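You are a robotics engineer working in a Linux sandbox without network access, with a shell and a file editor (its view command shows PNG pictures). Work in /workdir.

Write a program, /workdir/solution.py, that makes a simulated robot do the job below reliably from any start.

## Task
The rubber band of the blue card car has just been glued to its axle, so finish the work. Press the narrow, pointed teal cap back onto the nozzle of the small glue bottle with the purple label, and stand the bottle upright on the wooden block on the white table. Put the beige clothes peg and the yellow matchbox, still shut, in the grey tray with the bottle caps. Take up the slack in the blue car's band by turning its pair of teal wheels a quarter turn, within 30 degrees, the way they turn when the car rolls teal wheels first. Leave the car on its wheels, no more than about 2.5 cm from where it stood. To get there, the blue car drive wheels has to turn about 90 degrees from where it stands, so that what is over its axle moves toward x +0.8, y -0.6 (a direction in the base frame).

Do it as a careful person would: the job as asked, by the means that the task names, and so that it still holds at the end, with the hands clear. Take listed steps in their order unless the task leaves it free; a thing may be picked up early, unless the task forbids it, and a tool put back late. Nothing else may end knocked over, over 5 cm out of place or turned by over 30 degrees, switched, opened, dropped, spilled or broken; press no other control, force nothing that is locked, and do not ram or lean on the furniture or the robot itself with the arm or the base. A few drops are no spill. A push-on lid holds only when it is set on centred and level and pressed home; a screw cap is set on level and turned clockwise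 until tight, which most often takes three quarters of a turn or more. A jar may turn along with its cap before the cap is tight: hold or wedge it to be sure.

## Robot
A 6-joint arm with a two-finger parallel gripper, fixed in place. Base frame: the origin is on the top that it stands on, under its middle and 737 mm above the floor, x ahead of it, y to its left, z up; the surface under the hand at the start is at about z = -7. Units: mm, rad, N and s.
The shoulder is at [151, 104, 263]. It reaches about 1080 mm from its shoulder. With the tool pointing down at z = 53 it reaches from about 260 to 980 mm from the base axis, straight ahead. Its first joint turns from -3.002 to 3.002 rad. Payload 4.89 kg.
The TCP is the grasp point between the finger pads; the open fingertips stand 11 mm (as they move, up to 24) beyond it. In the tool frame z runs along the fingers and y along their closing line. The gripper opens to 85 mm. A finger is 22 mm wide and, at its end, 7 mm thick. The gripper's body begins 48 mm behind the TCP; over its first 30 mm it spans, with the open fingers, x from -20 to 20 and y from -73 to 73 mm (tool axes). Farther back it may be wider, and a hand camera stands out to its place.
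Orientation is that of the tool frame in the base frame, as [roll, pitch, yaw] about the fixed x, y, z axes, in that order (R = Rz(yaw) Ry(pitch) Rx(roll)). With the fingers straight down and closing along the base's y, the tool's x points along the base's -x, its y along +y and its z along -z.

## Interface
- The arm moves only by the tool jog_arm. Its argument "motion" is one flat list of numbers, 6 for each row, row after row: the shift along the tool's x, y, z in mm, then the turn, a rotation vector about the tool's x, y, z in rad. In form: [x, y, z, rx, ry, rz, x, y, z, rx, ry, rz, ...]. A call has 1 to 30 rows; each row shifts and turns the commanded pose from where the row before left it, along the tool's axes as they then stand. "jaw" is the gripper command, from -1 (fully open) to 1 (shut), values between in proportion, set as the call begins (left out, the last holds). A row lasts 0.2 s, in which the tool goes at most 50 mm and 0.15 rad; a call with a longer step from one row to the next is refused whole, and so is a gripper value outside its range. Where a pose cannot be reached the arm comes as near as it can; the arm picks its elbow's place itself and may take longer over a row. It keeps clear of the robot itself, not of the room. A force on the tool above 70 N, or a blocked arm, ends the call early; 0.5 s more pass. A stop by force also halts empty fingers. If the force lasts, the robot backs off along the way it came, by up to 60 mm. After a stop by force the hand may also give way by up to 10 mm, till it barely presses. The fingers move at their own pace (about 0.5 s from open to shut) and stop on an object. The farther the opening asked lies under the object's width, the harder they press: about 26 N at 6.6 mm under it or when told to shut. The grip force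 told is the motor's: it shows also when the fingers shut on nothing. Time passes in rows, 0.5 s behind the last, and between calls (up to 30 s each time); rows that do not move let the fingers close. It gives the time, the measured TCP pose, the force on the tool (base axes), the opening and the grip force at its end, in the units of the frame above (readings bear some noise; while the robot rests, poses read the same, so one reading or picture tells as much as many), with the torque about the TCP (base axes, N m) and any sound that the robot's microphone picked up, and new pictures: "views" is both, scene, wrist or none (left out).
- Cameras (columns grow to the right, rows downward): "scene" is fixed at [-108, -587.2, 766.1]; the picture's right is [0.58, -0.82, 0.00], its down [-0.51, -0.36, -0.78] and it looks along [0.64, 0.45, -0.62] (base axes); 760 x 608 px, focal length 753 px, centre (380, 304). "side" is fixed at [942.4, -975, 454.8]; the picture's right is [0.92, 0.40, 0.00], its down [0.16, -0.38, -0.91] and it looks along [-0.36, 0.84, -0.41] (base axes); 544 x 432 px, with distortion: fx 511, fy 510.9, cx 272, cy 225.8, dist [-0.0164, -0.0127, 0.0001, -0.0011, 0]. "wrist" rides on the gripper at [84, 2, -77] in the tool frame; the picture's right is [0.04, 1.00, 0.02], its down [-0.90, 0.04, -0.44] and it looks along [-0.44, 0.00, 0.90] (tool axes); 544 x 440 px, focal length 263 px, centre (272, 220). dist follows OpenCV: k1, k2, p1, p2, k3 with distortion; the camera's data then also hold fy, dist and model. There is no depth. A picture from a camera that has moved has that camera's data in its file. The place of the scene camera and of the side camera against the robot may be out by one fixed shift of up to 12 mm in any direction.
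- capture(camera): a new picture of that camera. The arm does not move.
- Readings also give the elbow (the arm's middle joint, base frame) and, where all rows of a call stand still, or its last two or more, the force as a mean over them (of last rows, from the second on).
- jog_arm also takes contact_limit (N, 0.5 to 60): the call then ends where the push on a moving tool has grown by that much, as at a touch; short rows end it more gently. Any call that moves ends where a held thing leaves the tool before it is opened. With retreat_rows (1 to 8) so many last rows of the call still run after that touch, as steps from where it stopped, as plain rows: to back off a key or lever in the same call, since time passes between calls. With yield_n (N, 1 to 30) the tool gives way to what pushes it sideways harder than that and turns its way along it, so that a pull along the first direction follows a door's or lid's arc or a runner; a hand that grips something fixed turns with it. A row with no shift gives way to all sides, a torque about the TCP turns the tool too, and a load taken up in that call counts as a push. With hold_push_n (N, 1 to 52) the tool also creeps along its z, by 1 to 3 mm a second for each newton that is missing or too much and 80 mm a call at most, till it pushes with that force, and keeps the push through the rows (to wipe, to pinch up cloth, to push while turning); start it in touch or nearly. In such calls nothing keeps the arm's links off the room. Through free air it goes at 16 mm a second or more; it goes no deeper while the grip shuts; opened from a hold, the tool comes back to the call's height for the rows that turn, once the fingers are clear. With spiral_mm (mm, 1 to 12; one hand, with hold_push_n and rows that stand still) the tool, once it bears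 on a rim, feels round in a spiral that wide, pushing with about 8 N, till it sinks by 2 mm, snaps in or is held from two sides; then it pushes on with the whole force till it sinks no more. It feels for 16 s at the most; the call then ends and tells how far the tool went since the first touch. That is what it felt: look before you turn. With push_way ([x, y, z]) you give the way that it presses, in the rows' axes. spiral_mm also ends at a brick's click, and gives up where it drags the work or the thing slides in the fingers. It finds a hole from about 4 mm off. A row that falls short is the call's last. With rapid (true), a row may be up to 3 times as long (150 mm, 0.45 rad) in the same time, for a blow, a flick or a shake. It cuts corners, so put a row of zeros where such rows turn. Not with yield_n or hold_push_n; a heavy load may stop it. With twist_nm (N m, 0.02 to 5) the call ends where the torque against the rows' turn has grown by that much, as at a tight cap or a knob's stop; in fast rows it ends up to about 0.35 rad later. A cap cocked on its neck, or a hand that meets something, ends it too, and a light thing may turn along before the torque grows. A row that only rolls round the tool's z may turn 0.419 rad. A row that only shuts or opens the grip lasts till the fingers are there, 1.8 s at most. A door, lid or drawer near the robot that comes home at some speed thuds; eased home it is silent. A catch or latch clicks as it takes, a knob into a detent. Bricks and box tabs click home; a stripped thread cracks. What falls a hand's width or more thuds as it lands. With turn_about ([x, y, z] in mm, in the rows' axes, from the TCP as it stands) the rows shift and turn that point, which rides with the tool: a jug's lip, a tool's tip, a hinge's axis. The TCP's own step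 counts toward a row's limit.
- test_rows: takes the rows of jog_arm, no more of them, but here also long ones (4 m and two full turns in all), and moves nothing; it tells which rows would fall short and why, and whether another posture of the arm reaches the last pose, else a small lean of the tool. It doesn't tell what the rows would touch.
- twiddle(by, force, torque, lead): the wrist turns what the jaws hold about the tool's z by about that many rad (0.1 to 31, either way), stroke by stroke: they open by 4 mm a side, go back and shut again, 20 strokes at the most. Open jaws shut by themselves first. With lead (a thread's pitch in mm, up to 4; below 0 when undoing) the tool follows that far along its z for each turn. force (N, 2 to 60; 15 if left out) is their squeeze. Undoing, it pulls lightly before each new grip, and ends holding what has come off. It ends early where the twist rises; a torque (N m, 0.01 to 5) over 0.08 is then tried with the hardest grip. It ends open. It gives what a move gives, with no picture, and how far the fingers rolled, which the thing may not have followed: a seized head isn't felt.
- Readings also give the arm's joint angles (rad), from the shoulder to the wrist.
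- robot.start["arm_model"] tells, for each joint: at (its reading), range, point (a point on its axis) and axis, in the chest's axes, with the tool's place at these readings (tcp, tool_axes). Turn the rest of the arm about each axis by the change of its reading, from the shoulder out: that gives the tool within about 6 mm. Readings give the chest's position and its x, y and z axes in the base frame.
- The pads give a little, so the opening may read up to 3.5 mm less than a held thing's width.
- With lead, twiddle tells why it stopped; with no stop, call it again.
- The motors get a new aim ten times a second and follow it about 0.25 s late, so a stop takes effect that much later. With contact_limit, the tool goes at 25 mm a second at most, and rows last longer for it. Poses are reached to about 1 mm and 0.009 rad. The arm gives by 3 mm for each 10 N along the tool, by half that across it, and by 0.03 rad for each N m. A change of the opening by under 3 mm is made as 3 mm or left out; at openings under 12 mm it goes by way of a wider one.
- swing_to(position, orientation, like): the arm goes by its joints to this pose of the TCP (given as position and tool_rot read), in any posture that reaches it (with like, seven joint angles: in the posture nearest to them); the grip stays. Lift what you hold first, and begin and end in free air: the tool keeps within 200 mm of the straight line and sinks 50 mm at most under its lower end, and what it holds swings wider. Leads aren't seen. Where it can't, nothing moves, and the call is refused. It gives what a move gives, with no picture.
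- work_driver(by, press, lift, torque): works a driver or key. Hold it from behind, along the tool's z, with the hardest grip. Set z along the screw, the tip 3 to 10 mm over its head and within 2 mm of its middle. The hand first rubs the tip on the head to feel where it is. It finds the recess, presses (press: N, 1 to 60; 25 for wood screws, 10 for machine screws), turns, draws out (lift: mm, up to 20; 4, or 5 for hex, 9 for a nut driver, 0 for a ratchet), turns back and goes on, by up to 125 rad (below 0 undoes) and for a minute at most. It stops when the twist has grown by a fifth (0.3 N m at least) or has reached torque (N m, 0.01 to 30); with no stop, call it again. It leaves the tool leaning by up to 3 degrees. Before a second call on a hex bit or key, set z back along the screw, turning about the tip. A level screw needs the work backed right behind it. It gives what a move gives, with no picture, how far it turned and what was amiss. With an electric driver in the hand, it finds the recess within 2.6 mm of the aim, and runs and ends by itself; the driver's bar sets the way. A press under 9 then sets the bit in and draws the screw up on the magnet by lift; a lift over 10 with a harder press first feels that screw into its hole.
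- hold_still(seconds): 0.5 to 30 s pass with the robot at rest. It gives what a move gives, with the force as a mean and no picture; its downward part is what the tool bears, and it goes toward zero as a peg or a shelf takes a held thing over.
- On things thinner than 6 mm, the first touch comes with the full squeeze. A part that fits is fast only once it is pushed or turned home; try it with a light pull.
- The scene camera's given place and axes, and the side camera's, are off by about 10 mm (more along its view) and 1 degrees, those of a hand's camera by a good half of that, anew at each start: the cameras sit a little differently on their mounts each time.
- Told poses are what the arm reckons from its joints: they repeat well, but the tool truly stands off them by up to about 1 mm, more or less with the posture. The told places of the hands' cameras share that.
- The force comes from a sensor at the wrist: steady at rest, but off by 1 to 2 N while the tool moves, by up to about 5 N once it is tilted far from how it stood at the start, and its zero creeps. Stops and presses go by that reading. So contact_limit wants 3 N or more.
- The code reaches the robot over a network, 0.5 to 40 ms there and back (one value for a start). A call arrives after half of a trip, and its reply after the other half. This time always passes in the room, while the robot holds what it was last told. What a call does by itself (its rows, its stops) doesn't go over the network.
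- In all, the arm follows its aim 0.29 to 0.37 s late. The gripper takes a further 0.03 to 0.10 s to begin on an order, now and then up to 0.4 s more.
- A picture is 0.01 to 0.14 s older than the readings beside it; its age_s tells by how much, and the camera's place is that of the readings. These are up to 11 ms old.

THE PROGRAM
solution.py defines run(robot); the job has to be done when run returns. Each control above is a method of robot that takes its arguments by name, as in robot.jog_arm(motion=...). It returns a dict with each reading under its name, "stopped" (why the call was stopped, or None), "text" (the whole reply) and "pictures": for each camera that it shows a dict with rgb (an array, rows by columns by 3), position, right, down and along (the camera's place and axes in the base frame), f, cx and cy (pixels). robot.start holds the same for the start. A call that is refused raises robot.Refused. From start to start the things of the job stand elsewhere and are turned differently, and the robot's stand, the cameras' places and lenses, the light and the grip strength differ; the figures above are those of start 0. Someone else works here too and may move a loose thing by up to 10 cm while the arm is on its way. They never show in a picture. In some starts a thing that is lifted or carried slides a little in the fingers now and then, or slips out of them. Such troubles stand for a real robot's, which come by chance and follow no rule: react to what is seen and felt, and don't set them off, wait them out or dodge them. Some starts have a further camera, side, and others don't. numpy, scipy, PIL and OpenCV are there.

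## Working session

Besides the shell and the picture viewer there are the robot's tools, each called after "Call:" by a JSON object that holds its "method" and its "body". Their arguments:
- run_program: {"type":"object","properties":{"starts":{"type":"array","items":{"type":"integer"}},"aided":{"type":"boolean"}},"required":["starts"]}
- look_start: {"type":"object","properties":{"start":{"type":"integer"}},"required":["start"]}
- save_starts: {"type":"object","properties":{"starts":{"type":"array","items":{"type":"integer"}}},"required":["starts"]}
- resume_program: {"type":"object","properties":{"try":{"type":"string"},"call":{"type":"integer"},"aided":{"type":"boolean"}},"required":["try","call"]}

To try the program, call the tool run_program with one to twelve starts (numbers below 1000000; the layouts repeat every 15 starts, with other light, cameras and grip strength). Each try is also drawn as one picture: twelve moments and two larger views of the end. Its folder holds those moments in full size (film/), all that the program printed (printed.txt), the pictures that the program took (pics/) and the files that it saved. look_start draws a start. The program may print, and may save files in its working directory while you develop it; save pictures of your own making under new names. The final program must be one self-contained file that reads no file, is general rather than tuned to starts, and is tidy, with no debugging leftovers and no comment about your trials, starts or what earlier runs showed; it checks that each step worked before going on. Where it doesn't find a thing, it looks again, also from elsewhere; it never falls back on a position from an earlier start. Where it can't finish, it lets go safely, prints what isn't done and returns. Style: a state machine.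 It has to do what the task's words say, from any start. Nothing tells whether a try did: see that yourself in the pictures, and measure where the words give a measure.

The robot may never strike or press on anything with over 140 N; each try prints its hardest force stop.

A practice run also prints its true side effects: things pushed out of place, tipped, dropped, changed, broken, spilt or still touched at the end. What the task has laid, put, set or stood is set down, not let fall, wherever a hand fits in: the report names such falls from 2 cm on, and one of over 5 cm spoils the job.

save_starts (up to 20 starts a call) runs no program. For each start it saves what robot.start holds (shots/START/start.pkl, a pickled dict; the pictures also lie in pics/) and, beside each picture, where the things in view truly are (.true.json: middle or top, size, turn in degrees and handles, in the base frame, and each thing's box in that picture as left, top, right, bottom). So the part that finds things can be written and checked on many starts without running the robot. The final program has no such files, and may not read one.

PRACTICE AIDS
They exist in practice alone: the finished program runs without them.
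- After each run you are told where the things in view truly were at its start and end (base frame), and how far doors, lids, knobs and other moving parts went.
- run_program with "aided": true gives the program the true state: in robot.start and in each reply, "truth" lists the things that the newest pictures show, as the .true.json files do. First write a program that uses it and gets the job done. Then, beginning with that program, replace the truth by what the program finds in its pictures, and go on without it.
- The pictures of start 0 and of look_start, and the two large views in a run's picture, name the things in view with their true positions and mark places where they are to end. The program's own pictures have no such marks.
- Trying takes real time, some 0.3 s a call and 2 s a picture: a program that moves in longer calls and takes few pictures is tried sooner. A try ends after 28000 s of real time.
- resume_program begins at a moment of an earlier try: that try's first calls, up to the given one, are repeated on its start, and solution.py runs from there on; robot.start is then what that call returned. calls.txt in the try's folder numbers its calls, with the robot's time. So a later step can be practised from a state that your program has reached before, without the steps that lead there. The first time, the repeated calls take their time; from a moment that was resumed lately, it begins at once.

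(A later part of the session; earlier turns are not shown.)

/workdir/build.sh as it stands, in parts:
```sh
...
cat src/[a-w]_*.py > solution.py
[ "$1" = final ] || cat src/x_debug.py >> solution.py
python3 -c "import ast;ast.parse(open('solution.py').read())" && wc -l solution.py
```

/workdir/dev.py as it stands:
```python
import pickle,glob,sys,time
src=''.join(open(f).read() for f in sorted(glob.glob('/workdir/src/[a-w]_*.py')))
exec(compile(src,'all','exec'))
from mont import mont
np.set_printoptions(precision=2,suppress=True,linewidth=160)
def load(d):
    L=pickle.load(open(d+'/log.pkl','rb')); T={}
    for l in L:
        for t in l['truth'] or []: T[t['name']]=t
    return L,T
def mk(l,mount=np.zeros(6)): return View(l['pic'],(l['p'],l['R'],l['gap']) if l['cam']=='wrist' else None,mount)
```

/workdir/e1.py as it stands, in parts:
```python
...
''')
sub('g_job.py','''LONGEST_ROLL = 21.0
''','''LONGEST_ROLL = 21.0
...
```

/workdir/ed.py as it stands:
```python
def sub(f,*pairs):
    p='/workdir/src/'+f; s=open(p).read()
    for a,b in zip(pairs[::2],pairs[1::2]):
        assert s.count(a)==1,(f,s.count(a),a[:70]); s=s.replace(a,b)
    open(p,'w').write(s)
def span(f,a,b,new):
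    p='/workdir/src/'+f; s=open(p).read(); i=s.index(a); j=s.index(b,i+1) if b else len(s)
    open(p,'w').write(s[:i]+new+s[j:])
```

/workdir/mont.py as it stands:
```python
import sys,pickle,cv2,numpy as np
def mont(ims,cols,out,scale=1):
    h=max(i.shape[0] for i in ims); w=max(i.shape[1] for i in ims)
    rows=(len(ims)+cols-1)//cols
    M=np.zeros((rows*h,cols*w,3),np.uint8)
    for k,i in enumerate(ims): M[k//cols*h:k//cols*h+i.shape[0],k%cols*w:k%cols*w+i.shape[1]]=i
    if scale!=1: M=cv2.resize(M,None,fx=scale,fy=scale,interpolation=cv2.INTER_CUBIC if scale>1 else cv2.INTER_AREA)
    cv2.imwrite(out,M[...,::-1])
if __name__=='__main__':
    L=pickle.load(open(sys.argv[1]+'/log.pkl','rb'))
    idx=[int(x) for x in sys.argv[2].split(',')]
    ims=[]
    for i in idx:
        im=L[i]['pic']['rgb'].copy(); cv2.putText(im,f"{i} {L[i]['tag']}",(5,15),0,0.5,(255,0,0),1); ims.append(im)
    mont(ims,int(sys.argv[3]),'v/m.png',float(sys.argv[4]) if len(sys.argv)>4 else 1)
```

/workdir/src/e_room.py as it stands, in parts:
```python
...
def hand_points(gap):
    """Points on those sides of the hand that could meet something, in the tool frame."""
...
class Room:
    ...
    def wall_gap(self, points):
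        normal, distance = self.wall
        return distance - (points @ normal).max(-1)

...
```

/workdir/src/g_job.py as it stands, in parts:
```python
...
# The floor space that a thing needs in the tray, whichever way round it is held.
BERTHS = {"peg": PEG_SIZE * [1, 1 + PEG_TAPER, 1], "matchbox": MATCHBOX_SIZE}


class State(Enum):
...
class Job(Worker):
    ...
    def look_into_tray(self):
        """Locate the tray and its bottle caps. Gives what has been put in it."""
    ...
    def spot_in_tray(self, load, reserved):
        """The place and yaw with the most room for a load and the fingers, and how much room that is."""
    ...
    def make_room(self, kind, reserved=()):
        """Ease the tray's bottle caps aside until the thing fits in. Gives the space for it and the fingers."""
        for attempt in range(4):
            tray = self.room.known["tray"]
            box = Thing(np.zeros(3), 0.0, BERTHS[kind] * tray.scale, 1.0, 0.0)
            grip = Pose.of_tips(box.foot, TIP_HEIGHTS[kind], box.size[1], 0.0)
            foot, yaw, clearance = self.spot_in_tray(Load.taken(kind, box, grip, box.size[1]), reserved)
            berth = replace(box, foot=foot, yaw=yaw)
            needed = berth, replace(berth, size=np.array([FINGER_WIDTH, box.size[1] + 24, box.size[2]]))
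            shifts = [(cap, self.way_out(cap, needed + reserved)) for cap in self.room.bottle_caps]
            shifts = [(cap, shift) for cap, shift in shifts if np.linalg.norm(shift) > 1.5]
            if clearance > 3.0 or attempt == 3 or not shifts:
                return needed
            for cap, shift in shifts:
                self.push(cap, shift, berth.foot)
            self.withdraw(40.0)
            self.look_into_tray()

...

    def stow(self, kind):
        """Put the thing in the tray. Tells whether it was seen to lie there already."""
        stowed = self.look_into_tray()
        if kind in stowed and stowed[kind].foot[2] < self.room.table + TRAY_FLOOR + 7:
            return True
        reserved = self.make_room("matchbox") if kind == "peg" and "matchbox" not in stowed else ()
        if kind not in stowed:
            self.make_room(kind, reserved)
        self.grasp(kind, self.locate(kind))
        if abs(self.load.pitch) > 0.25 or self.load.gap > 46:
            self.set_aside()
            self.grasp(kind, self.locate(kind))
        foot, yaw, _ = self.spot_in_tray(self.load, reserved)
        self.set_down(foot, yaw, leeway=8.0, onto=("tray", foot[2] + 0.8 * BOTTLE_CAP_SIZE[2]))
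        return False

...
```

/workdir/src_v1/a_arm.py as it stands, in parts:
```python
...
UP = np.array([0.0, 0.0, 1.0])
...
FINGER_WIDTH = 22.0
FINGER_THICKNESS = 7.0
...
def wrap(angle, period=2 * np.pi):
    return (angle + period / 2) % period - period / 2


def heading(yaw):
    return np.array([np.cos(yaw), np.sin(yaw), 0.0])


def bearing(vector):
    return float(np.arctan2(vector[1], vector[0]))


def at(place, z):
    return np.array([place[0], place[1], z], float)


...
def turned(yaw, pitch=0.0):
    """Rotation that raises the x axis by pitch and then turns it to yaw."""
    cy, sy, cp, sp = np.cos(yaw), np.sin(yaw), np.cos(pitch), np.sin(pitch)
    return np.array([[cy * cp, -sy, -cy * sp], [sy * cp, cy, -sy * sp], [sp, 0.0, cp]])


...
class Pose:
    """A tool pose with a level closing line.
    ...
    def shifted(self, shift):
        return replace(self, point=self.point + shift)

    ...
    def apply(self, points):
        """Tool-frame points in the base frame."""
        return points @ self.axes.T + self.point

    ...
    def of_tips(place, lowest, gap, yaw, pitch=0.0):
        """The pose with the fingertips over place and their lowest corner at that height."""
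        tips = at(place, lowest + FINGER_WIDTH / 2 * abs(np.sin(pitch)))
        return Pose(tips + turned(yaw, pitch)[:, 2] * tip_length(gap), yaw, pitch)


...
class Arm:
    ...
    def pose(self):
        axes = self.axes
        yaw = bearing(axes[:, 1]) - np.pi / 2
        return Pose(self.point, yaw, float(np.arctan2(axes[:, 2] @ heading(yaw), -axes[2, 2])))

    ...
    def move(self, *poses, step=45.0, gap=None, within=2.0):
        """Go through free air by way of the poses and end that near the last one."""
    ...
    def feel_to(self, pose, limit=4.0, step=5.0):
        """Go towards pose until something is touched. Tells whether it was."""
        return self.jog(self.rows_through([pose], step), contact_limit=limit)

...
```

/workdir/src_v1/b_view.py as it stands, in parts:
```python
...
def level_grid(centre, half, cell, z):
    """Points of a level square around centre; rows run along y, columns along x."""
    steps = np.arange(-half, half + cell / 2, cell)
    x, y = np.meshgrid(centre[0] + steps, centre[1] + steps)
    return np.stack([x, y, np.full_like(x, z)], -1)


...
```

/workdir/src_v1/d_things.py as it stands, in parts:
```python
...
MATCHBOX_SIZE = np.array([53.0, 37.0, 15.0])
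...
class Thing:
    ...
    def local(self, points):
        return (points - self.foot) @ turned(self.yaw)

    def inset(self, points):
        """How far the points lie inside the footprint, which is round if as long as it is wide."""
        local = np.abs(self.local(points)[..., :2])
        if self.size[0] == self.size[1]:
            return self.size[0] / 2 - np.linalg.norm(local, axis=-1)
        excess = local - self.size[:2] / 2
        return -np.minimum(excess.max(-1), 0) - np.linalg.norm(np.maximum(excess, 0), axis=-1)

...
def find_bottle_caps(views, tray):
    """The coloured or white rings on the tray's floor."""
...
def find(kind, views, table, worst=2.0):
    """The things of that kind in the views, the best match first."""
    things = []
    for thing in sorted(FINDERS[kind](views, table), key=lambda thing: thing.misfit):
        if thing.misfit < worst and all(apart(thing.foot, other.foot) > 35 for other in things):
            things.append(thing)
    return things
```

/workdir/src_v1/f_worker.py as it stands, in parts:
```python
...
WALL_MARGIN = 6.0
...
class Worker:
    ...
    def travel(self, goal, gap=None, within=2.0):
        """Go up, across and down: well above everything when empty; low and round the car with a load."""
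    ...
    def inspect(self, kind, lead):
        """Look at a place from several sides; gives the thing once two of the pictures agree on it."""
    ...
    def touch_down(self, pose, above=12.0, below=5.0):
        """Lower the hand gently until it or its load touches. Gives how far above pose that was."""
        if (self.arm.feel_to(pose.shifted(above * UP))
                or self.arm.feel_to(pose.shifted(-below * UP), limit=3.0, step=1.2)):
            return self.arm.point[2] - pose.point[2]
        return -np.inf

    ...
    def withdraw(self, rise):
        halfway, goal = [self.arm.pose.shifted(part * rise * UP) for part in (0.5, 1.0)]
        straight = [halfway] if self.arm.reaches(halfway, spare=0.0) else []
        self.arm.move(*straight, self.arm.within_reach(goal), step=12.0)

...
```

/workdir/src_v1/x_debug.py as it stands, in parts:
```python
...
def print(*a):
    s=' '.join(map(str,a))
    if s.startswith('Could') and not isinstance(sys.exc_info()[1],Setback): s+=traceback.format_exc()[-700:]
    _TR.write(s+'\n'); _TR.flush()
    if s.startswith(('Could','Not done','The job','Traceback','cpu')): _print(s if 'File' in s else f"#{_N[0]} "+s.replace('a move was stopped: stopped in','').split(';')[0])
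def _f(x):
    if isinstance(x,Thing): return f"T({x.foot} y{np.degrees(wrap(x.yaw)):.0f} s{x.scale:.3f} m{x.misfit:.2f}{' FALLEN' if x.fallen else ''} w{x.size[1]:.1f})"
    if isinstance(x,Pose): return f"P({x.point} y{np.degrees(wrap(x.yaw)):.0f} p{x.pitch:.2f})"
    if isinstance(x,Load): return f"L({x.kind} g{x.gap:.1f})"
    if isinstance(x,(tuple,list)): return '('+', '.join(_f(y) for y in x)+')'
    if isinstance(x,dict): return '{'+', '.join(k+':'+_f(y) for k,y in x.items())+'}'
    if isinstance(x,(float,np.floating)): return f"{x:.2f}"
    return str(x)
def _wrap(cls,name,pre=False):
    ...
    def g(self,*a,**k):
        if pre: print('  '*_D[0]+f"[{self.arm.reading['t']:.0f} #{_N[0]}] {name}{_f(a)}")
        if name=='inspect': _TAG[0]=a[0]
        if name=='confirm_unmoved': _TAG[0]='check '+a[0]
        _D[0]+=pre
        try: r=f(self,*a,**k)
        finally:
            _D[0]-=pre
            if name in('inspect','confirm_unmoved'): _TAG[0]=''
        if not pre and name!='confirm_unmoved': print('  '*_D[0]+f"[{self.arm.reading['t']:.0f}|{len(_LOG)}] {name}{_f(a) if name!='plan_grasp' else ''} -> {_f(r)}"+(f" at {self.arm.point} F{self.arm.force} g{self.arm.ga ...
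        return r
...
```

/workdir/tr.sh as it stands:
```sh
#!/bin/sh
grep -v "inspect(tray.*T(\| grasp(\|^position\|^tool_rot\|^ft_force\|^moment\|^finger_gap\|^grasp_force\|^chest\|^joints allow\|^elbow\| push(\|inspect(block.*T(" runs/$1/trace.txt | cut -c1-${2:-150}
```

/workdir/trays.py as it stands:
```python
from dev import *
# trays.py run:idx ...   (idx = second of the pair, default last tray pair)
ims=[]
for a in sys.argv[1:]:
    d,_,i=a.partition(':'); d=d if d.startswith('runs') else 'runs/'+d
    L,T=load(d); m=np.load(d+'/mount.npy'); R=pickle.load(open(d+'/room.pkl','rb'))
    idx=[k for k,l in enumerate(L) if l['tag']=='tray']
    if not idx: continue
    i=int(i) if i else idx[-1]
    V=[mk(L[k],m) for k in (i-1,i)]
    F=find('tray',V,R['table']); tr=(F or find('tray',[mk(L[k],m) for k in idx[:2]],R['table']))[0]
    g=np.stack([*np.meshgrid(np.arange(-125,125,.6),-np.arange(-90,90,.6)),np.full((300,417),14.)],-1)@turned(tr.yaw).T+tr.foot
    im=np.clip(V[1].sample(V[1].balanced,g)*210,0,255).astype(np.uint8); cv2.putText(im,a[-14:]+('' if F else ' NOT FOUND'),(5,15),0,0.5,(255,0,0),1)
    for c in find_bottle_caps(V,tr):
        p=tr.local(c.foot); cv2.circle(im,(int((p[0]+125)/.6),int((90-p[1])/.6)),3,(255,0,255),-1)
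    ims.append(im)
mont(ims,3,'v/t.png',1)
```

```bash
cd /workdir; for r in 2705 8304 8402; do echo == $r; grep "inspect(tray\|push(\|spot_in\|Could\|stow(\|touch_down" runs/033_start$r/trace.txt | sed -e 's/ y0 s[0-9.]* m0.00 w[0-9.]*//' -e 's/ -> None//' -e 's/ at \[.*//' | cut -c1-130 | sed -n '1p;/stow(peg/,$p'; done; for r in 8005 8112 8206; do grep "spot_in\|touch_down" runs/033_start$r/trace.txt | sed -n '/spot_in/,$p' | sed -e 's/.*spot_in_tray(L(\(...\).*, \([-0-9.]*\))$/\1 \2/' -e 's/.*touch_down.*-> \([-0-9.inf]*\) at.*/touch \1/' | tr '\n' ';'; echo; done
```

```text
== 2705
  [45|10] touch_down(P([538.2 292.4  20.3] y18 p0.00)) -> 3.00
[256 #139] stow(peg)
  [265|43] inspect(tray, [194.2 518.1  -1. ]) -> T([194.  517.7  -1. ] y-14 s0.910 m0.90 w113.7)
  [265|43] spot_in_tray(L(matchbox g33.7), ()) -> ([222.  512.7   3. ], 1.20, -1.50)
  [280|43] push(T([240.  478.7   3. ]), [ 5. -7.  0.], [222.  512.7   3. ])
  [291|43] push(T([185.  495.7   3. ]), [-8.  0.  0.], [222.  512.7   3. ])
  [301|43] push(T([260.  534.7   3. ]), [5. 2. 0.], [222.  512.7   3. ])
  [310|43] push(T([203.  545.7   3. ]), [-4.  8.  0.], [222.  512.7   3. ])
  [317|45] inspect(tray, [194.  517.7  -1. ]) -> T([194. 518.  -1.] y-14 s0.913 m0.87 w114.2)
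  [317|45] spot_in_tray(L(matchbox g33.8), ()) -> ([222. 513.   3.], 1.20, 5.90)
  [317|45] spot_in_tray(L(peg g17.6), (T([222. 513.   3.] y69 s1.000 m0.00 w33.8), T([222. 513.   3.] y69 s1.000 m0.00 w57.8))) ->
  [337|45] push(T([173. 496.   3.]), [ 6. -9.  0.], [162. 525.   3.])
  [347|45] push(T([129. 506.   3.]), [-5.  1.  0.], [162. 525.   3.])
  [358|45] push(T([198. 553.   3.]), [3. 3. 0.], [162. 525.   3.])
  [368|45] push(T([149. 563.   3.]), [-3.  1.  0.], [162. 525.   3.])
  [374|47] inspect(tray, [194. 518.  -1.]) -> T([194.9 518.8  -1. ] y-14 s0.917 m0.85 w114.6)
  [374|47] spot_in_tray(L(peg g17.7), (T([222. 513.   3.] y69 s1.000 m0.00 w33.8), T([222. 513.   3.] y69 s1.000 m0.00 w57.8))) ->
  [401|50] spot_in_tray(L(peg g15.2), (T([222. 513.   3.] y69 s1.000 m0.00 w33.8), T([222. 513.   3.] y69 s1.000 m0.00 w57.8))) ->
  [420|51] touch_down(P([156.1 523.   29.9] y61 p0.00)) -> -0.23
[422 #222] stow(peg)
  [428|53] inspect(tray, [194.9 518.8  -1. ]) -> T([194.8 518.2  -1. ] y-14 s0.910 m0.87 w113.7)
[428 #226] stow(matchbox)
  [433|55] inspect(tray, [194.8 518.2  -1. ]) -> T([194.2 518.1  -1. ] y-14 s0.910 m0.85 w113.7)
  [433|55] spot_in_tray(L(matchbox g33.7), ()) -> ([219.2 514.6   3. ], 1.06, 6.50)
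  [464|58] spot_in_tray(L(matchbox g34.7), ()) -> ([222.2 514.6   3. ], 1.19, 6.09)
  [483|59] touch_down(P([222.5 515.2  29. ] y68 p-0.00)) -> -0.54
[486 #252] stow(matchbox)
  [491|61] inspect(tray, [194.2 518.1  -1. ]) -> T([194. 518.  -1.] y-13 s0.910 m0.84 w113.7)
== 8304
  [45|10] touch_down(P([ 339.7 -116.6   20.3] y-49 p0.00)) -> 3.50
[190 #96] stow(peg)
  [200|32] inspect(tray, [281.8 405.5  -0.5]) -> T([281.6 405.2  -0.5] y-35 s0.943 m0.82 w117.9)
  [200|32] spot_in_tray(L(matchbox g34.9), ()) -> ([302.1 383.7   3.5], 0.83, -1.70)
  [215|32] push(T([308.6 347.2   3.5]), [  1. -11.   0.], [302.1 383.7   3.5])
  [225|32] push(T([262.6 384.2   3.5]), [-9.  2.  0.], [302.1 383.7   3.5])
  [235|32] push(T([349.6 394.2   3.5]), [3. 0. 0.], [302.1 383.7   3.5])
  [246|32] push(T([298.6 425.2   3.5]), [-4.  6.  0.], [302.1 383.7   3.5])
  [253|34] inspect(tray, [281.6 405.2  -0.5]) -> T([282.1 405.9  -0.5] y-35 s0.950 m0.82 w118.8)
  [253|34] spot_in_tray(L(matchbox g35.2), ()) -> ([301.1 384.4   3.5], 0.83, 7.09)
  [253|34] spot_in_tray(L(peg g18.3), (T([301.1 384.4   3.5] y48 s1.000 m0.00 w35.2), T([301.1 384.4   3.5] y48 s1.000 m0.00 w59.2
  [278|34] push(T([309.1 335.9   3.5]), [2. 0. 0.], [250.1 423.4   3.5])
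  [284|34] push(T([251.1 386.9   3.5]), [-1. -7.  0.], [250.1 423.4   3.5])
  [291|34] push(T([213.1 414.9   3.5]), [-6. -2.  0.], [250.1 423.4   3.5])
  [298|34] push(T([252.1 461.9   3.5]), [0. 5. 0.], [250.1 423.4   3.5])
  [305|36] inspect(tray, [282.1 405.9  -0.5]) -> T([270.7 381.9  -0.5] y-36 s0.940 m0.84 w117.5)
  [305|36] spot_in_tray(L(peg g18.1), (T([301.1 384.4   3.5] y48 s1.000 m0.00 w35.2), T([301.1 384.4   3.5] y48 s1.000 m0.00 w59.2
  [335|39] spot_in_tray(L(peg g15.3), (T([301.1 384.4   3.5] y48 s1.000 m0.00 w35.2), T([301.1 384.4   3.5] y48 s1.000 m0.00 w59.2
Could not put the peg in the tray: a move was stopped: stopped in row 16: the held thing left the tool; the commanded pose is now 
[349 #165] stow(peg)
  [356|41] inspect(tray, [270.7 381.9  -0.5]) -> T([271.1 381.5  -0.5] y-36 s0.950 m0.83 w118.8)
  [356|41] spot_in_tray(L(matchbox g35.2), ()) -> ([297.6 366.    3.5], 0.95, 5.50)
  [356|41] spot_in_tray(L(peg g18.3), (T([297.6 366.    3.5] y54 s1.000 m0.00 w35.2), T([297.6 366.    3.5] y54 s1.000 m0.00 w59.2
Could not put the peg in the tray: the peg has moved
[389 #180] stow(peg)
  [397|48] inspect(tray, [271.1 381.5  -0.5]) -> T([270.8 382.   -0.5] y-36 s0.950 m0.88 w118.8)
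  [397|48] spot_in_tray(L(matchbox g35.2), ()) -> ([297.3 365.    3.5], 0.95, 4.89)
  [397|48] spot_in_tray(L(peg g18.3), (T([297.3 365.    3.5] y54 s1.000 m0.00 w35.2), T([297.3 365.    3.5] y54 s1.000 m0.00 w59.2
  [434|53] spot_in_tray(L(peg g15.3), (T([297.3 365.    3.5] y54 s1.000 m0.00 w35.2), T([297.3 365.    3.5] y54 s1.000 m0.00 w59.2
Could not put the peg in the tray: a move was stopped: stopped in row 9: the held thing left the tool; the commanded pose is now t
[446 #204] stow(peg)
  [453|55] inspect(tray, [270.8 382.   -0.5]) -> T([271.3 381.4  -0.5] y-36 s0.950 m0.87 w118.8)
  [453|55] spot_in_tray(L(matchbox g35.2), ()) -> ([296.3 364.4   3.5], 0.95, 4.89)
  [453|55] spot_in_tray(L(peg g18.3), (T([296.3 364.4   3.5] y54 s1.000 m0.00 w35.2), T([296.3 364.4   3.5] y54 s1.000 m0.00 w59.2
  [482|58] spot_in_tray(L(peg g15.3), (T([296.3 364.4   3.5] y54 s1.000 m0.00 w35.2), T([296.3 364.4   3.5] y54 s1.000 m0.00 w59.2
  [496|59] touch_down(P([243.6 383.9  31. ] y-58 p-0.00)) -> -0.22
[499 #227] stow(peg)
  [505|61] inspect(tray, [271.3 381.4  -0.5]) -> T([270.5 382.1  -0.5] y-36 s0.950 m0.85 w118.8)
[505 #231] stow(matchbox)
  [512|63] inspect(tray, [270.5 382.1  -0.5]) -> T([270.6 382.3  -0.5] y-35 s0.947 m0.87 w118.3)
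  [512|63] spot_in_tray(L(matchbox g35.0), ()) -> ([297.1 365.3   3.5], 0.95, 5.10)
  [541|66] spot_in_tray(L(matchbox g35.4), ()) -> ([295.6 365.3   3.5], 0.95, 5.29)
  [559|67] touch_down(P([295.6 365.3  29.2] y55 p-0.01)) -> -0.21
[562 #255] stow(matchbox)
  [568|69] inspect(tray, [270.6 382.3  -0.5]) -> T([270.5 381.4  -0.5] y-35 s0.947 m0.86 w118.3)
== 8402
  [46|10] touch_down(P([ 471.9 -268.6   20.3] y-49 p0.00)) -> -2.00
[196 #98] stow(peg)
  [206|32] inspect(tray, [487.1 291.5  -6. ]) -> T([487.3 291.8  -6. ] y-37 s0.933 m1.03 w116.7)
  [206|32] spot_in_tray(L(matchbox g34.5), ()) -> ([465.8 312.3  -2. ], 0.80, -1.70)
  [221|32] push(T([470.3 273.8  -2. ]), [ 1. -9.  0.], [465.8 312.3  -2. ])
  [233|32] push(T([421.3 306.8  -2. ]), [-6.  0.  0.], [465.8 312.3  -2. ])
  [242|32] push(T([507.3 312.8  -2. ]), [ 7. -3.  0.], [465.8 312.3  -2. ])
  [253|32] push(T([463.3 351.8  -2. ]), [-3.  8.  0.], [465.8 312.3  -2. ])
  [260|34] inspect(tray, [487.3 291.8  -6. ]) -> T([485.2 298.1  -6. ] y-37 s0.933 m0.95 w116.7)
  [260|34] spot_in_tray(L(matchbox g34.5), ()) -> ([463.7 314.1  -2. ], 1.57, 6.50)
  [260|34] spot_in_tray(L(peg g18.0), (T([463.7 314.1  -2. ] y90 s1.000 m0.00 w34.5), T([463.7 314.1  -2. ] y90 s1.000 m0.00 w58.5
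  [279|34] push(T([512.2 242.1  -2. ]), [ 0. -6.  0.], [511.7 278.1  -2. ])
  [290|34] push(T([470.2 269.1  -2. ]), [-7. -1.  0.], [511.7 278.1  -2. ])
  [301|34] push(T([553.2 286.1  -2. ]), [ 4. -4.  0.], [511.7 278.1  -2. ])
  [311|34] push(T([516.2 316.1  -2. ]), [-2.  6.  0.], [511.7 278.1  -2. ])
  [318|36] inspect(tray, [485.2 298.1  -6. ]) -> T([490.6 301.7  -6. ] y-37 s0.933 m0.99 w116.7)
  [318|36] spot_in_tray(L(peg g18.0), (T([463.7 314.1  -2. ] y90 s1.000 m0.00 w34.5), T([463.7 314.1  -2. ] y90 s1.000 m0.00 w58.5
  [333|36] push(T([516.6 238.7  -2. ]), [-2. -4.  0.], [512.6 277.2  -2. ])
  [344|36] push(T([558.6 288.7  -2. ]), [ 2. -2.  0.], [512.6 277.2  -2. ])
  [357|36] push(T([416.6 316.7  -2. ]), [-3.  0.  0.], [512.6 277.2  -2. ])
  [368|36] push(T([519.6 321.7  -2. ]), [-2.  2.  0.], [512.6 277.2  -2. ])
  [375|38] inspect(tray, [490.6 301.7  -6. ]) -> T([490.9 302.9  -6. ] y-37 s0.923 m1.22 w115.4)
  [375|38] spot_in_tray(L(peg g17.8), (T([463.7 314.1  -2. ] y90 s1.000 m0.00 w34.5), T([463.7 314.1  -2. ] y90 s1.000 m0.00 w58.5
  [402|41] spot_in_tray(L(peg g14.0), (T([463.7 314.1  -2. ] y90 s1.000 m0.00 w34.5), T([463.7 314.1  -2. ] y90 s1.000 m0.00 w58.5
Could not put the peg in the tray: a move was stopped: stopped in row 16: the held thing left the tool; the commanded pose is now 
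[415 #205] stow(peg)
  [423|43] inspect(tray, [490.9 302.9  -6. ]) -> T([491.  302.6  -6. ] y-37 s0.927 m0.99 w115.8)
  [423|43] spot_in_tray(L(matchbox g34.3), ()) -> ([465.  317.1  -2. ], 1.46, 6.50)
  [423|43] spot_in_tray(L(peg g17.9), (T([465.  317.1  -2. ] y83 s1.000 m0.00 w34.3), T([465.  317.1  -2. ] y83 s1.000 m0.00 w58.3
  [452|46] spot_in_tray(L(peg g14.0), (T([465.  317.1  -2. ] y83 s1.000 m0.00 w34.3), T([465.  317.1  -2. ] y83 s1.000 m0.00 w58.3
  [467|47] touch_down(P([509.9 277.6  24.9] y53 p0.00)) -> -0.28
[470 #229] stow(peg)
  [476|49] inspect(tray, [491.  302.6  -6. ]) -> T([491.7 302.5  -6. ] y-37 s0.933 m0.94 w116.7)
[476 #233] stow(matchbox)
  [482|51] inspect(tray, [491.7 302.5  -6. ]) -> T([491.5 302.1  -6. ] y-37 s0.927 m0.98 w115.8)
  [482|51] spot_in_tray(L(matchbox g34.3), ()) -> ([465.5 318.1  -2. ], 1.45, 7.50)
  [510|54] spot_in_tray(L(matchbox g34.7), ()) -> ([465.5 316.6  -2. ], 1.58, 7.50)
  [527|55] touch_down(P([465.5 316.3  23.8] y91 p0.00)) -> -0.72
[530 #259] stow(matchbox)
  [536|57] inspect(tray, [491.5 302.1  -6. ]) -> T([491.6 302.6  -6. ] y-37 s0.927 m0.96 w115.8)
mat -1.50;mat 8.70;peg 0.90;peg 5.50;peg 7.30;touch -0.05;mat 8.09;mat 8.29;touch -1.00;
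mat -1.50;mat 8.50;peg 3.70;peg 4.50;touch -0.14;mat 8.50;mat 8.70;touch -0.64;
mat -1.70;mat 7.09;peg 0.50;peg 4.50;peg 7.09;touch -0.15;mat 7.30;mat 7.30;touch 4.19;
```

```bash
cd /workdir; python3 trays.py 033_start8402:31 033_start8402:33 033_start8402:35 033_start8304:33 033_start8304:35 033_start2705:46; cat > t_caps.py <<'E'
from dev import *
for a in sys.argv[1:]:
    d,_,i=a.partition(':'); d='runs/'+d; i=int(i)
    L,T=load(d); m=np.load(d+'/mount.npy'); R=pickle.load(open(d+'/room.pkl','rb'))
    V=[mk(L[k],m) for k in (i-1,i)]; tr=find('tray',V,R['table'])[0]; tr=replace(tr,yaw=wrap(tr.yaw,np.pi))
    C=sorted([tr.local(c.foot)[:2] for c in find_bottle_caps(V,tr)],key=lambda p:(p[1]>0,p[0]))
    print(a,'half',(tr.size[:2]/2).round(1),'r %.1f'%(15*tr.scale),[tuple(p.round(0).astype(int).tolist()) for p in C])
E
python3 t_caps.py 033_start8402:31 033_start8402:33 033_start8402:35 033_start8402:37 033_start8304:31 033_start8304:33 033_start8304:35 033_start2705:42 033_start2705:44 033_start2705:46; awk -F'[ t]' '$3>242 && $3<255' runs/033_start8402/jogs.txt | cut -c1-150
```

```text
033_start8402:31 half [91.  58.3] r 14.0 [(-62, -28), (-3, -25), (55, -29), (-55, 34), (3, 29), (61, 31)]
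033_start8402:33 half [91.  58.3] r 14.0 [(-68, -32), (6, -32), (55, -28), (-57, 35), (14, 33), (61, 32)]
033_start8402:35 half [91.  58.3] r 14.0 [(-68, -32), (0, -39), (59, -35), (-57, 34), (11, 33), (62, 30)]
033_start8402:37 half [90.  57.7] r 13.8 [(-73, -35), (1, -38), (61, -39), (-56, 34), (8, 35), (63, 31)]
033_start8304:31 half [92. 59.] r 14.1 [(-62, -31), (-4, -28), (55, -32), (-56, 29), (2, 26), (62, 30)]
033_start8304:33 half [92.6 59.4] r 14.3 [(-62, -32), (-15, -33), (62, -42), (-57, 29), (-7, 29), (67, 32)]
033_start8304:35 half [91.6 58.8] r 14.1 [(-62, -31), (17, -44), (65, -41), (-56, 31), (-6, 31), (67, 35)]
033_start2705:42 half [88.7 56.9] r 13.6 [(-60, -27), (-3, -24), (54, -27), (-54, 33), (2, 29), (60, 32)]
033_start2705:44 half [89.  57.1] r 13.7 [(-60, -27), (-15, -26), (60, -33), (-54, 33), (-4, 35), (66, 36)]
033_start2705:46 half [89.4 57.3] r 13.8 [(-70, -29), (-8, -35), (60, -34), (-59, 34), (-4, 38), (64, 35)]
#120 t242.4 p[485.4,319.7,50.9] r[3.142,0.094,-1.974] F[0.4,0.1,-0.7] M[-0.03,0.07,0.02] g0.0 46.2  
#121 t245.5 p[463.8,310.9,51.5] r[-3.141,0.101,-2.782] F[-0.1,-0.2,0.4] M[0.03,0.0,0.01] g0.0 46.4  
#122 t247.6 p[463.7,311.6,26.3] r[-3.141,0.101,-2.782] F[0.3,-0.2,0.4] M[0.03,0.05,0.05] g0.0 46.3  
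#123 t249.2 p[468.6,330.3,26.6] r[-3.141,0.101,-2.782] F[-0.1,-0.6,1.1] M[0.08,-0.04,0.0] g0.0 46.7  
#124 t250.6 p[466.2,338.9,26.9] r[-3.141,0.094,-2.787] F[0.3,-0.7,2.9] M[0.08,0.06,0.03] g0.0 46.5  
#125 t251.7 p[468.7,329.4,25.8] r[3.14,0.101,-2.789] F[0.0,0.3,0.3] M[-0.04,0.01,0.01] g0.0 46.4  
#126 t253.3 p[468.4,329.5,50.5] r[3.14,0.101,-2.789] F[-0.1,-0.4,-0.5] M[0.06,-0.02,0.01] g0.0 46.1  
#127 t254.9 p[468.3,329.5,90.3] r[3.14,0.101,-2.789] F[-0.2,0.3,0.3] M[-0.03,-0.01,-0.02] g0.0 46.4  
```

View /workdir/v/t.png

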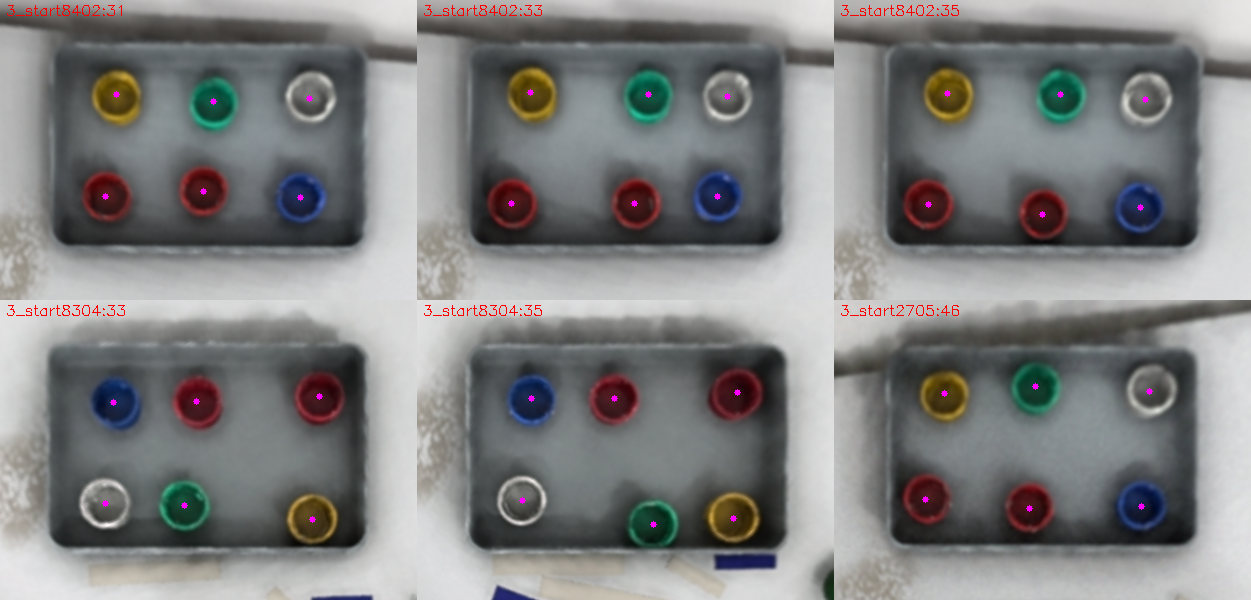

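```bash
cd /workdir; cat > e2.py <<'E'
from ed import *
span('g_job.py','            shifts = [(cap, self.way_out','    def stow(self, kind)','''            shifts = [(cap, self.way_out(cap, needed, reserved)) for cap in self.room.bottle_caps]
            shifts = [(cap, shift) for cap, shift in shifts if np.linalg.norm(shift) > 1.5]
            if clearance > 3.0 or attempt == 3 or not shifts:
                return needed
            for cap, shift in shifts:
                self.push(cap, shift, berth.foot)
            self.withdraw(40.0)
            self.look_into_tray()

    def way_out(self, cap, needed, reserved):
        """The least outward shift that takes a bottle cap clear of the needed space, but not into a reserved one."""
        radius, outward = cap.size[0] / 2, heading(bearing(cap.foot - needed[0].foot))

        def crowding(places, spaces):
            return np.maximum(np.max([space.inset(places) for space in spaces], 0) + radius + CAP_MARGIN, 0)

        if crowding(cap.foot, needed) < 1.0:
            return np.zeros(3)
        shifts = level_grid(np.zeros(3), 20, 1.0, 0.0).reshape(-1, 3)
        shifts = shifts[shifts @ outward >= 0.6 * np.linalg.norm(shifts, axis=1)]
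        at_rim = np.maximum(radius + 5 - self.room.known["tray"].inset(cap.foot + shifts), 0)
        costs = crowding(cap.foot + shifts, needed + reserved) + 2 * at_rim + np.linalg.norm(shifts, axis=1) / 4
        return shifts[costs.argmin()]

    def push(self, cap, shift, start):
        """Shove a bottle cap with the very ends of the shut fingers, coming down at start."""
        arm, way = self.arm, shift / np.linalg.norm(shift)
        facing = bearing(self.room.wall[0])
        yaw = facing + np.clip(wrap(bearing(way) - facing, np.pi / 2), -0.6, 0.6)
        reach = np.abs(way @ turned(yaw)) @ [FINGER_WIDTH / 2, FINGER_THICKNESS, 0]
        touch = cap.foot - (cap.size[0] / 2 + reach) * way
        for pitch in (0.0, 0.1, 0.2, 0.3, 0.4):
            lowest = cap.top - 4.0 - FINGER_WIDTH / 2 * np.sin(pitch)
            poses = [Pose.of_tips(place, lowest, 0.0, yaw, pitch) for place in (start, touch, touch + shift)]
            if min(self.room.wall_gap(pose.apply(hand_points(0.0))) for pose in poses) > WALL_MARGIN:
                self.travel(poses[0].shifted(25 * UP), gap=0.0)
                if not any(arm.feel_to(pose, step=4.0) for pose in poses):
                    arm.move(poses[1], step=10.0)
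                self.withdraw(25.0)
                return

''')
sub('g_job.py','''"matchbox": MATCHBOX_SIZE}
''','''"matchbox": MATCHBOX_SIZE}
CAP_MARGIN = 7.0
''')
sub('x_debug.py',"{_f(a) if name!='plan_grasp' else ''}","{_f(a[:1] if name=='spot_in_tray' else a) if name!='plan_grasp' else ''}")
E
python3 e2.py; sed -i 's/CAP_MARGIN/BERTH_MARGIN/' src/g_job.py; ./build.sh; cat > ts.sh <<'E'
#!/bin/sh
for r in "$@"; do echo "== $r: $(grep "inspect(tray\|push(\|spot_in\|Could\|stow(\|touch_down" runs/$r/trace.txt | sed -n '/stow(peg/,$p' | sed -e 's/.*spot_in_tray(L(\(...\).*, \([-0-9.]*\))$/\1 \2/' -e 's/.*touch_down.*-> \([-0-9.inf]*\) at.*/TOUCH \1/' -e 's/.*inspect(tray.*T(\[ *\([-0-9.]*\) *\([-0-9.]*\).*/(\1,\2)/' -e 's/.*push(T([^)]*), \[ *\([-0-9]*\)\. *\([-0-9]*\)\..*/p\1,\2/' -e 's/.*stow(\(.*\))/\1:/' -e 's/\(Could.\{50\}\).*/\1/' | tr '\n' ' ')"; done
E
chmod +x ts.sh
```

```text
1787 solution.py
```

Call:
{"method": "run_program", "body": {"starts": [8304,8402,9005]}}

```text
start 8304: the program ran to its end; ended at 471 s after 236 calls; force stops 0; side effects: none; picture: runs/034_start8304/film.png
truly, at the start (base frame, mm): instant glue bottle middle [418.0, -420.0, 32.0], turned 46.0 degrees; wooden block top top [523.0, -370.0, 21.0], turned -32.0 degrees; beige clothes peg middle [628.0, -260.0, 5.0], turned -108.0 degrees; cap tray middle [282.0, 407.0, 9.0], turned 145.0 degrees; matchbox middle [491.0, -140.0, 7.0], turned -103.0 degrees; blue car drive wheels middle [441.0, -52.0, 14.0], turned to -0.0 degrees (shut 0.0, open 360.0); rubber band car middle [409.0, -30.0, 16.0], turned -38.0 degrees; blue car front wheels middle [377.0, -7.0, 14.0], turned to -0.0 degrees (shut 0.0, open 360.0); pierced orange bottle cap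 middle [396.0, 171.0, 5.0], turned -76.0 degrees; wheel and axle middle [303.0, 172.0, 31.0], turned -38.0 degrees; pierced green bottle cap middle [425.0, 231.0, 5.0], turned -50.0 degrees; wheel and axle middle [337.0, 230.0, 31.0], turned -8.0 degrees; matchbox tray middle [491.0, -140.0, 5.0], slid to 0.0 (shut 0.0, open 42.0); card offcut middle [208.0, 112.0, 1.0], turned 19.0 degrees; reed sleeve middle [241.0, 213.0, 3.0], turned 77.0 degrees; reed sleeve middle [259.0, 234.0, 3.0], turned 37.0 degrees
truly, at the end (base frame, mm): instant glue bottle middle [523.0, -370.0, 53.0], turned 53.0 degrees; wooden block top top [523.0, -370.0, 21.0], turned -32.0 degrees; beige clothes peg middle [247.0, 415.0, 9.0], turned 56.0 degrees; cap tray middle [282.0, 407.0, 9.0], turned 145.0 degrees; matchbox middle [302.0, 394.0, 11.0], turned 85.0 degrees; blue car drive wheels middle [458.0, -65.0, 14.0], turned to 89.8 degrees (shut 0.0, open 360.0); rubber band car middle [425.0, -43.0, 16.0], turned -38.0 degrees; rubber band middle [444.0, -51.0, 16.0]; blue car front wheels middle [393.0, -20.0, 14.0], turned to 0.4 degrees (shut 0.0, open 360.0); matchstick middle [502.0, -195.0, 1.0], turned -8.0 degrees; pierced orange bottle cap middle [396.0, 171.0, 5.0], turned -76.0 degrees; rubber band middle [666.0, -35.0, 1.0]; wheel and axle middle [303.0, 172.0, 31.0], turned -38.0 degrees; matchstick middle [583.0, -217.0, 1.0], turned -47.0 degrees; matchstick middle [540.0, -256.0, 1.0], turned -74.0 degrees; pierced green bottle cap middle [425.0, 231.0, 5.0], turned -50.0 degrees
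truly, parts that move: blue car drive wheels turns from 0 (shut) to 360 (open) degrees: -0 at the start, -0.9 to 89.8 on the way, 89.8 at the end; blue car front wheels turns from 0 (shut) to 360 (open) degrees: -0 at the start, -0.6 to 0.4 on the way, 0.4 at the end; matchbox tray slides from 0 (shut) to 42 (open) mm: 0 at the start, 0 to 0 on the way, 0 at the end; jaw of the beige clothes peg turns from 0 (shut) to 20 (open) degrees: -0 at the start, -0 to -0 on the way, -0 at the end
#236 The job is done.
#236 cpu 77 pics 55

start 8402: the program ran to its end; ended at 480 s after 241 calls; force stops 0; side effects: none; picture: runs/034_start8402/film.png
truly, at the start (base frame, mm): instant glue bottle middle [330.0, -398.0, 26.0], turned 92.0 degrees; wooden block top top [631.0, -528.0, 14.0], turned -36.0 degrees; beige clothes peg middle [620.0, -383.0, -2.0], turned 19.0 degrees; cap tray middle [487.0, 292.0, 3.0], turned -37.0 degrees; matchbox middle [655.0, -251.0, 1.0], turned 122.0 degrees; blue car drive wheels middle [572.0, -209.0, 7.0], turned to -0.0 degrees (shut 0.0, open 360.0); instant glue cap middle [437.0, -357.0, 7.0], turned -95.0 degrees
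truly, at the end (base frame, mm): instant glue bottle middle [630.0, -527.0, 46.0], turned 127.0 degrees; wooden block top top [631.0, -528.0, 14.0], turned -36.0 degrees; beige clothes peg middle [462.0, 319.0, 2.0], turned -45.0 degrees; cap tray middle [488.0, 291.0, 3.0], turned -37.0 degrees; matchbox middle [513.0, 274.0, 5.0], turned -134.0 degrees; blue car drive wheels middle [587.0, -224.0, 7.0], turned to 92.6 degrees (shut 0.0, open 360.0); rubber band middle [575.0, -209.0, 10.0]; rubber band car middle [557.0, -199.0, 9.0], turned -43.0 degrees; blue car front wheels middle [528.0, -175.0, 8.0], turned to 28.4 degrees (shut 0.0, open 360.0); pierced orange bottle cap middle [546.0, 17.0, -1.0], turned -89.0 degrees; rubber band middle [795.0, -208.0, -6.0]; matchstick middle [664.0, -423.0, -5.0], turned 0.0 degrees; wheel and axle middle [452.0, 22.0, 25.0], turned -42.0 degrees; matchstick end middle [684.0, -423.0, -5.0], turned 0.0 degrees; matchstick middle [768.0, -358.0, -5.0], turned -62.0 degrees; matchstick middle [660.0, -443.0, -5.0], turned -27.0 degrees
truly, parts that move: blue car drive wheels turns from 0 (shut) to 360 (open) degrees: -0 at the start, -1 to 92.7 on the way, 92.6 at the end; blue car front wheels turns from 0 (shut) to 360 (open) degrees: -0 at the start, -0.1 to 29.1 on the way, 28.4 at the end; matchbox tray slides from 0 (shut) to 41 (open) mm: 0 at the start, 0 to 0 on the way, 0 at the end; jaw of the beige clothes peg turns from 0 (shut) to 20 (open) degrees: -0 at the start, -0 to -0 on the way, -0 at the end
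#241 The job is done.
#241 cpu 71 pics 55

start 9005: the program ran to its end; ended at 517 s after 265 calls; force stops 0; side effects: none; picture: runs/034_start9005/film.png
truly, at the start (base frame, mm): instant glue bottle middle [661.0, -112.0, 31.0], turned 93.0 degrees; wooden block top top [801.0, -35.0, 20.0], turned 1.0 degrees; beige clothes peg middle [751.0, 49.0, 5.0], turned -174.0 degrees; cap tray middle [194.0, 519.0, 9.0], turned -14.0 degrees; matchbox middle [964.0, 144.0, 7.0], turned -43.0 degrees; blue car drive wheels middle [565.0, 179.0, 13.0], turned to 0.0 degrees (shut 0.0, open 360.0); instant glue cap middle [536.0, -6.0, 13.0], turned -4.0 degrees; jaw of the beige clothes peg middle [747.0, 57.0, 5.0], turned to -0.0 degrees (shut 0.0, open 20.0); wooden block middle [801.0, -35.0, 10.0], turned -5.0 degrees; rubber band middle [546.0, 183.0, 16.0]; rubber band car middle [526.0, 180.0, 15.0], turned -5.0 degrees; matchstick middle [718.0, 145.0, 1.0], turned 49.0 degrees; matchstick middle [731.0, 136.0, 1.0], turned -6.0 degrees; blue car front wheels middle [488.0, 181.0, 14.0], turned to 0.0 degrees (shut 0.0, open 360.0); matchstick middle [762.0, 193.0, 1.0], turned -44.0 degrees
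truly, at the end (base frame, mm): instant glue bottle middle [802.0, -34.0, 52.0], turned 107.0 degrees; wooden block top top [801.0, -35.0, 20.0], turned 1.0 degrees; beige clothes peg middle [167.0, 530.0, 8.0], turned -104.0 degrees; cap tray middle [194.0, 520.0, 9.0], turned -14.0 degrees; matchbox middle [220.0, 516.0, 10.0], turned 68.0 degrees; blue car drive wheels middle [584.0, 177.0, 13.0], turned to 83.9 degrees (shut 0.0, open 360.0); rubber band car middle [545.0, 178.0, 15.0], turned -5.0 degrees; rubber band middle [565.0, 182.0, 16.0]; blue car front wheels middle [507.0, 180.0, 14.0], turned to 47.2 degrees (shut 0.0, open 360.0); matchstick middle [718.0, 145.0, 1.0], turned 49.0 degrees; matchstick middle [731.0, 136.0, 1.0], turned -6.0 degrees; pierced orange bottle cap middle [408.0, 332.0, 5.0], turned 42.0 degrees; matchstick middle [762.0, 193.0, 1.0], turned -44.0 degrees; rubber band middle [738.0, 313.0, 0.0]; wheel and axle middle [332.0, 286.0, 30.0], turned -5.0 degrees; pierced green bottle cap middle [386.0, 390.0, 5.0], turned 21.0 degrees
truly, parts that move: blue car drive wheels turns from 0 (shut) to 360 (open) degrees: 0 at the start, -4.1 to 84.5 on the way, 83.9 at the end; jaw of the beige clothes peg turns from 0 (shut) to 20 (open) degrees: -0 at the start, -0 to -0 on the way, -0 at the end; blue car front wheels turns from 0 (shut) to 360 (open) degrees: 0 at the start, -0.4 to 48.3 on the way, 47.2 at the end; matchbox tray slides from 0 (shut) to 41 (open) mm: 0 at the start, 0 to 0 on the way, 0 at the end; yellow car front wheels turns from 0 (shut) to 360 (open) degrees: -0 at the start, -0 to -0 on the way, -0 at the end; glue gun switch slides from 0 (shut) to 12 (open) mm: 0 at the start, 0 to 0 on the way, 0 at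 the end; glue gun trigger slides from 0 (shut) to 10 (open) mm: -0 at the start, -0 to -0 on the way, -0 at the end; jaw of the red clothes peg turns from 0 (shut) to 20 (open) degrees: -0 at the start, -0 to -0 on the way, -0 at the end
#175 Could not put the peg in the tray:  row 13: the held thing left the tool
#265 The job is done.
#265 cpu 87 pics 62
```

```bash
cd /workdir; ./ts.sh 034_start8304 034_start8402 034_start9005; python3 trays.py 034_start8304 034_start8402 034_start9005
```

```text
== 034_start8304: peg: (282.1,405.3) mat -2.30 p4,-9 p-4,0 p9,0 p-3,12 (282.3,405.4) mat 5.89 peg 1.50 p-1,-8 p7,4 p-3,6 (281.6,405.3) peg 3.50 peg 3.70 TOUCH -0.34 peg: (281.8,406.) matchbox: (282.1,405.9) mat 5.70 mat 6.50 TOUCH 3.28 matchbox: (281.8,405.5) 
== 034_start8402: peg: (487.5,291.6) mat -1.70 p2,-9 p-8,4 p7,-2 p-1,10 (487.2,291.3) mat 4.50 peg 1.70 p-2,-10 p-4,3 p5,2 p0,5 (487.4,291.5) peg 5.50 peg 7.49 TOUCH 1.33 peg: (487.5,290.5) matchbox: (488.1,290.5) mat 4.50 mat 4.50 TOUCH -1.36 matchbox: (487.7,290.4) 
== 034_start9005: peg: (193.4,518.2) mat -1.50 p5,-8 p-8,0 p6,2 p-4,9 (193.4,518.8) mat 6.50 peg -0.90 p5,-12 p-3,-1 p-8,3 (193.9,519.6) peg 5.89 peg 5.50 Could not put the peg in the tray: a move was stopped:  peg: (193.8,518.7) mat 5.89 peg 6.50 peg 4.89 TOUCH -0.91 peg: (193.5,519.3) matchbox: (193.5,519.2) mat 6.50 mat 5.70 TOUCH 7.96 matchbox: (193.7,518.8) 
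```

```bash
cd /workdir; ./tr.sh 034_start9005 170 | sed -n '/stow(matchbox/,/wind/p'; python3 - <<'E'
from dev import *
ims=[]
for d in ('034_start9005','034_start8304','034_start8402','033_start8206'):
    L,T=load('runs/'+d); i=[k for k,l in enumerate(L) if l['tag']=='check tray'][-1]
    im=np.array(L[i]['pic']['rgb']); im=np.clip(im*(150/np.median(im[:100])),0,255).astype(np.uint8); ims.append(cv2.resize(im[160:440,130:410],None,fx=1.3,fy=1.3))
mont(ims,4,'v/m.png',1)
E
grep -h "touch_down" runs/02[48]_*/trace.txt runs/03[2-4]*/trace.txt | grep "g3[0-9]\.\|g4[0-9]\." | sed 's/.*p\(-*[01]\.[0-9]*\))) -> \([-0-9.inf]*\) at.*/\2(\1)/' | tr '\n' ' '
```

```text
[413 #209] stow(matchbox)
  [419|51] spot_in_tray(L(matchbox g33.7)) -> ([221.5 514.2   3.4], 1.33, 6.50)
  [437|53] inspect(matchbox, [961.7 170.8  -0.6]) -> T([963.7 144.9  -0.7] y137 s0.918 m0.95 w34.0)
  [437|53] plan_grasp -> (1.18, (P([963.7 144.9  25.3] y-34 p0.00), 55.66, 33.95))
  [448|54] spot_in_tray(L(matchbox g34.0)) -> ([220.  515.7   3.4], 1.19, 5.70)
  [464|55] touch_down(P([220.  515.6  29.6] y68 p0.00)) -> 7.96 at [220.1 515.5  37.6] F[0.  0.  0.4] g34.0 
[467 #235] stow(matchbox)
[473 #239] wind()
-0.66(0.00) -0.43(-0.00) 0.31(0.00) 0.17(0.00) -0.28(0.01) -0.64(0.10) 0.15(0.00) 6.56(0.20) -0.04(-0.00) 9.48(0.00) -0.72(0.00) -0.30(0.10) -0.06(0.00) 0.49(0.00) -0.02(-0.39) 5.98(-0.00) -0.24(-0.00) -0.43(0.00) -0.54(-0.00) -1.00(0.09) -0.64(0.09) 4.19(0.00) -0.21(-0.01) -0.72(0.00) 3.28(0.00) -1.36(0.00) 7.96(0.00) 
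```

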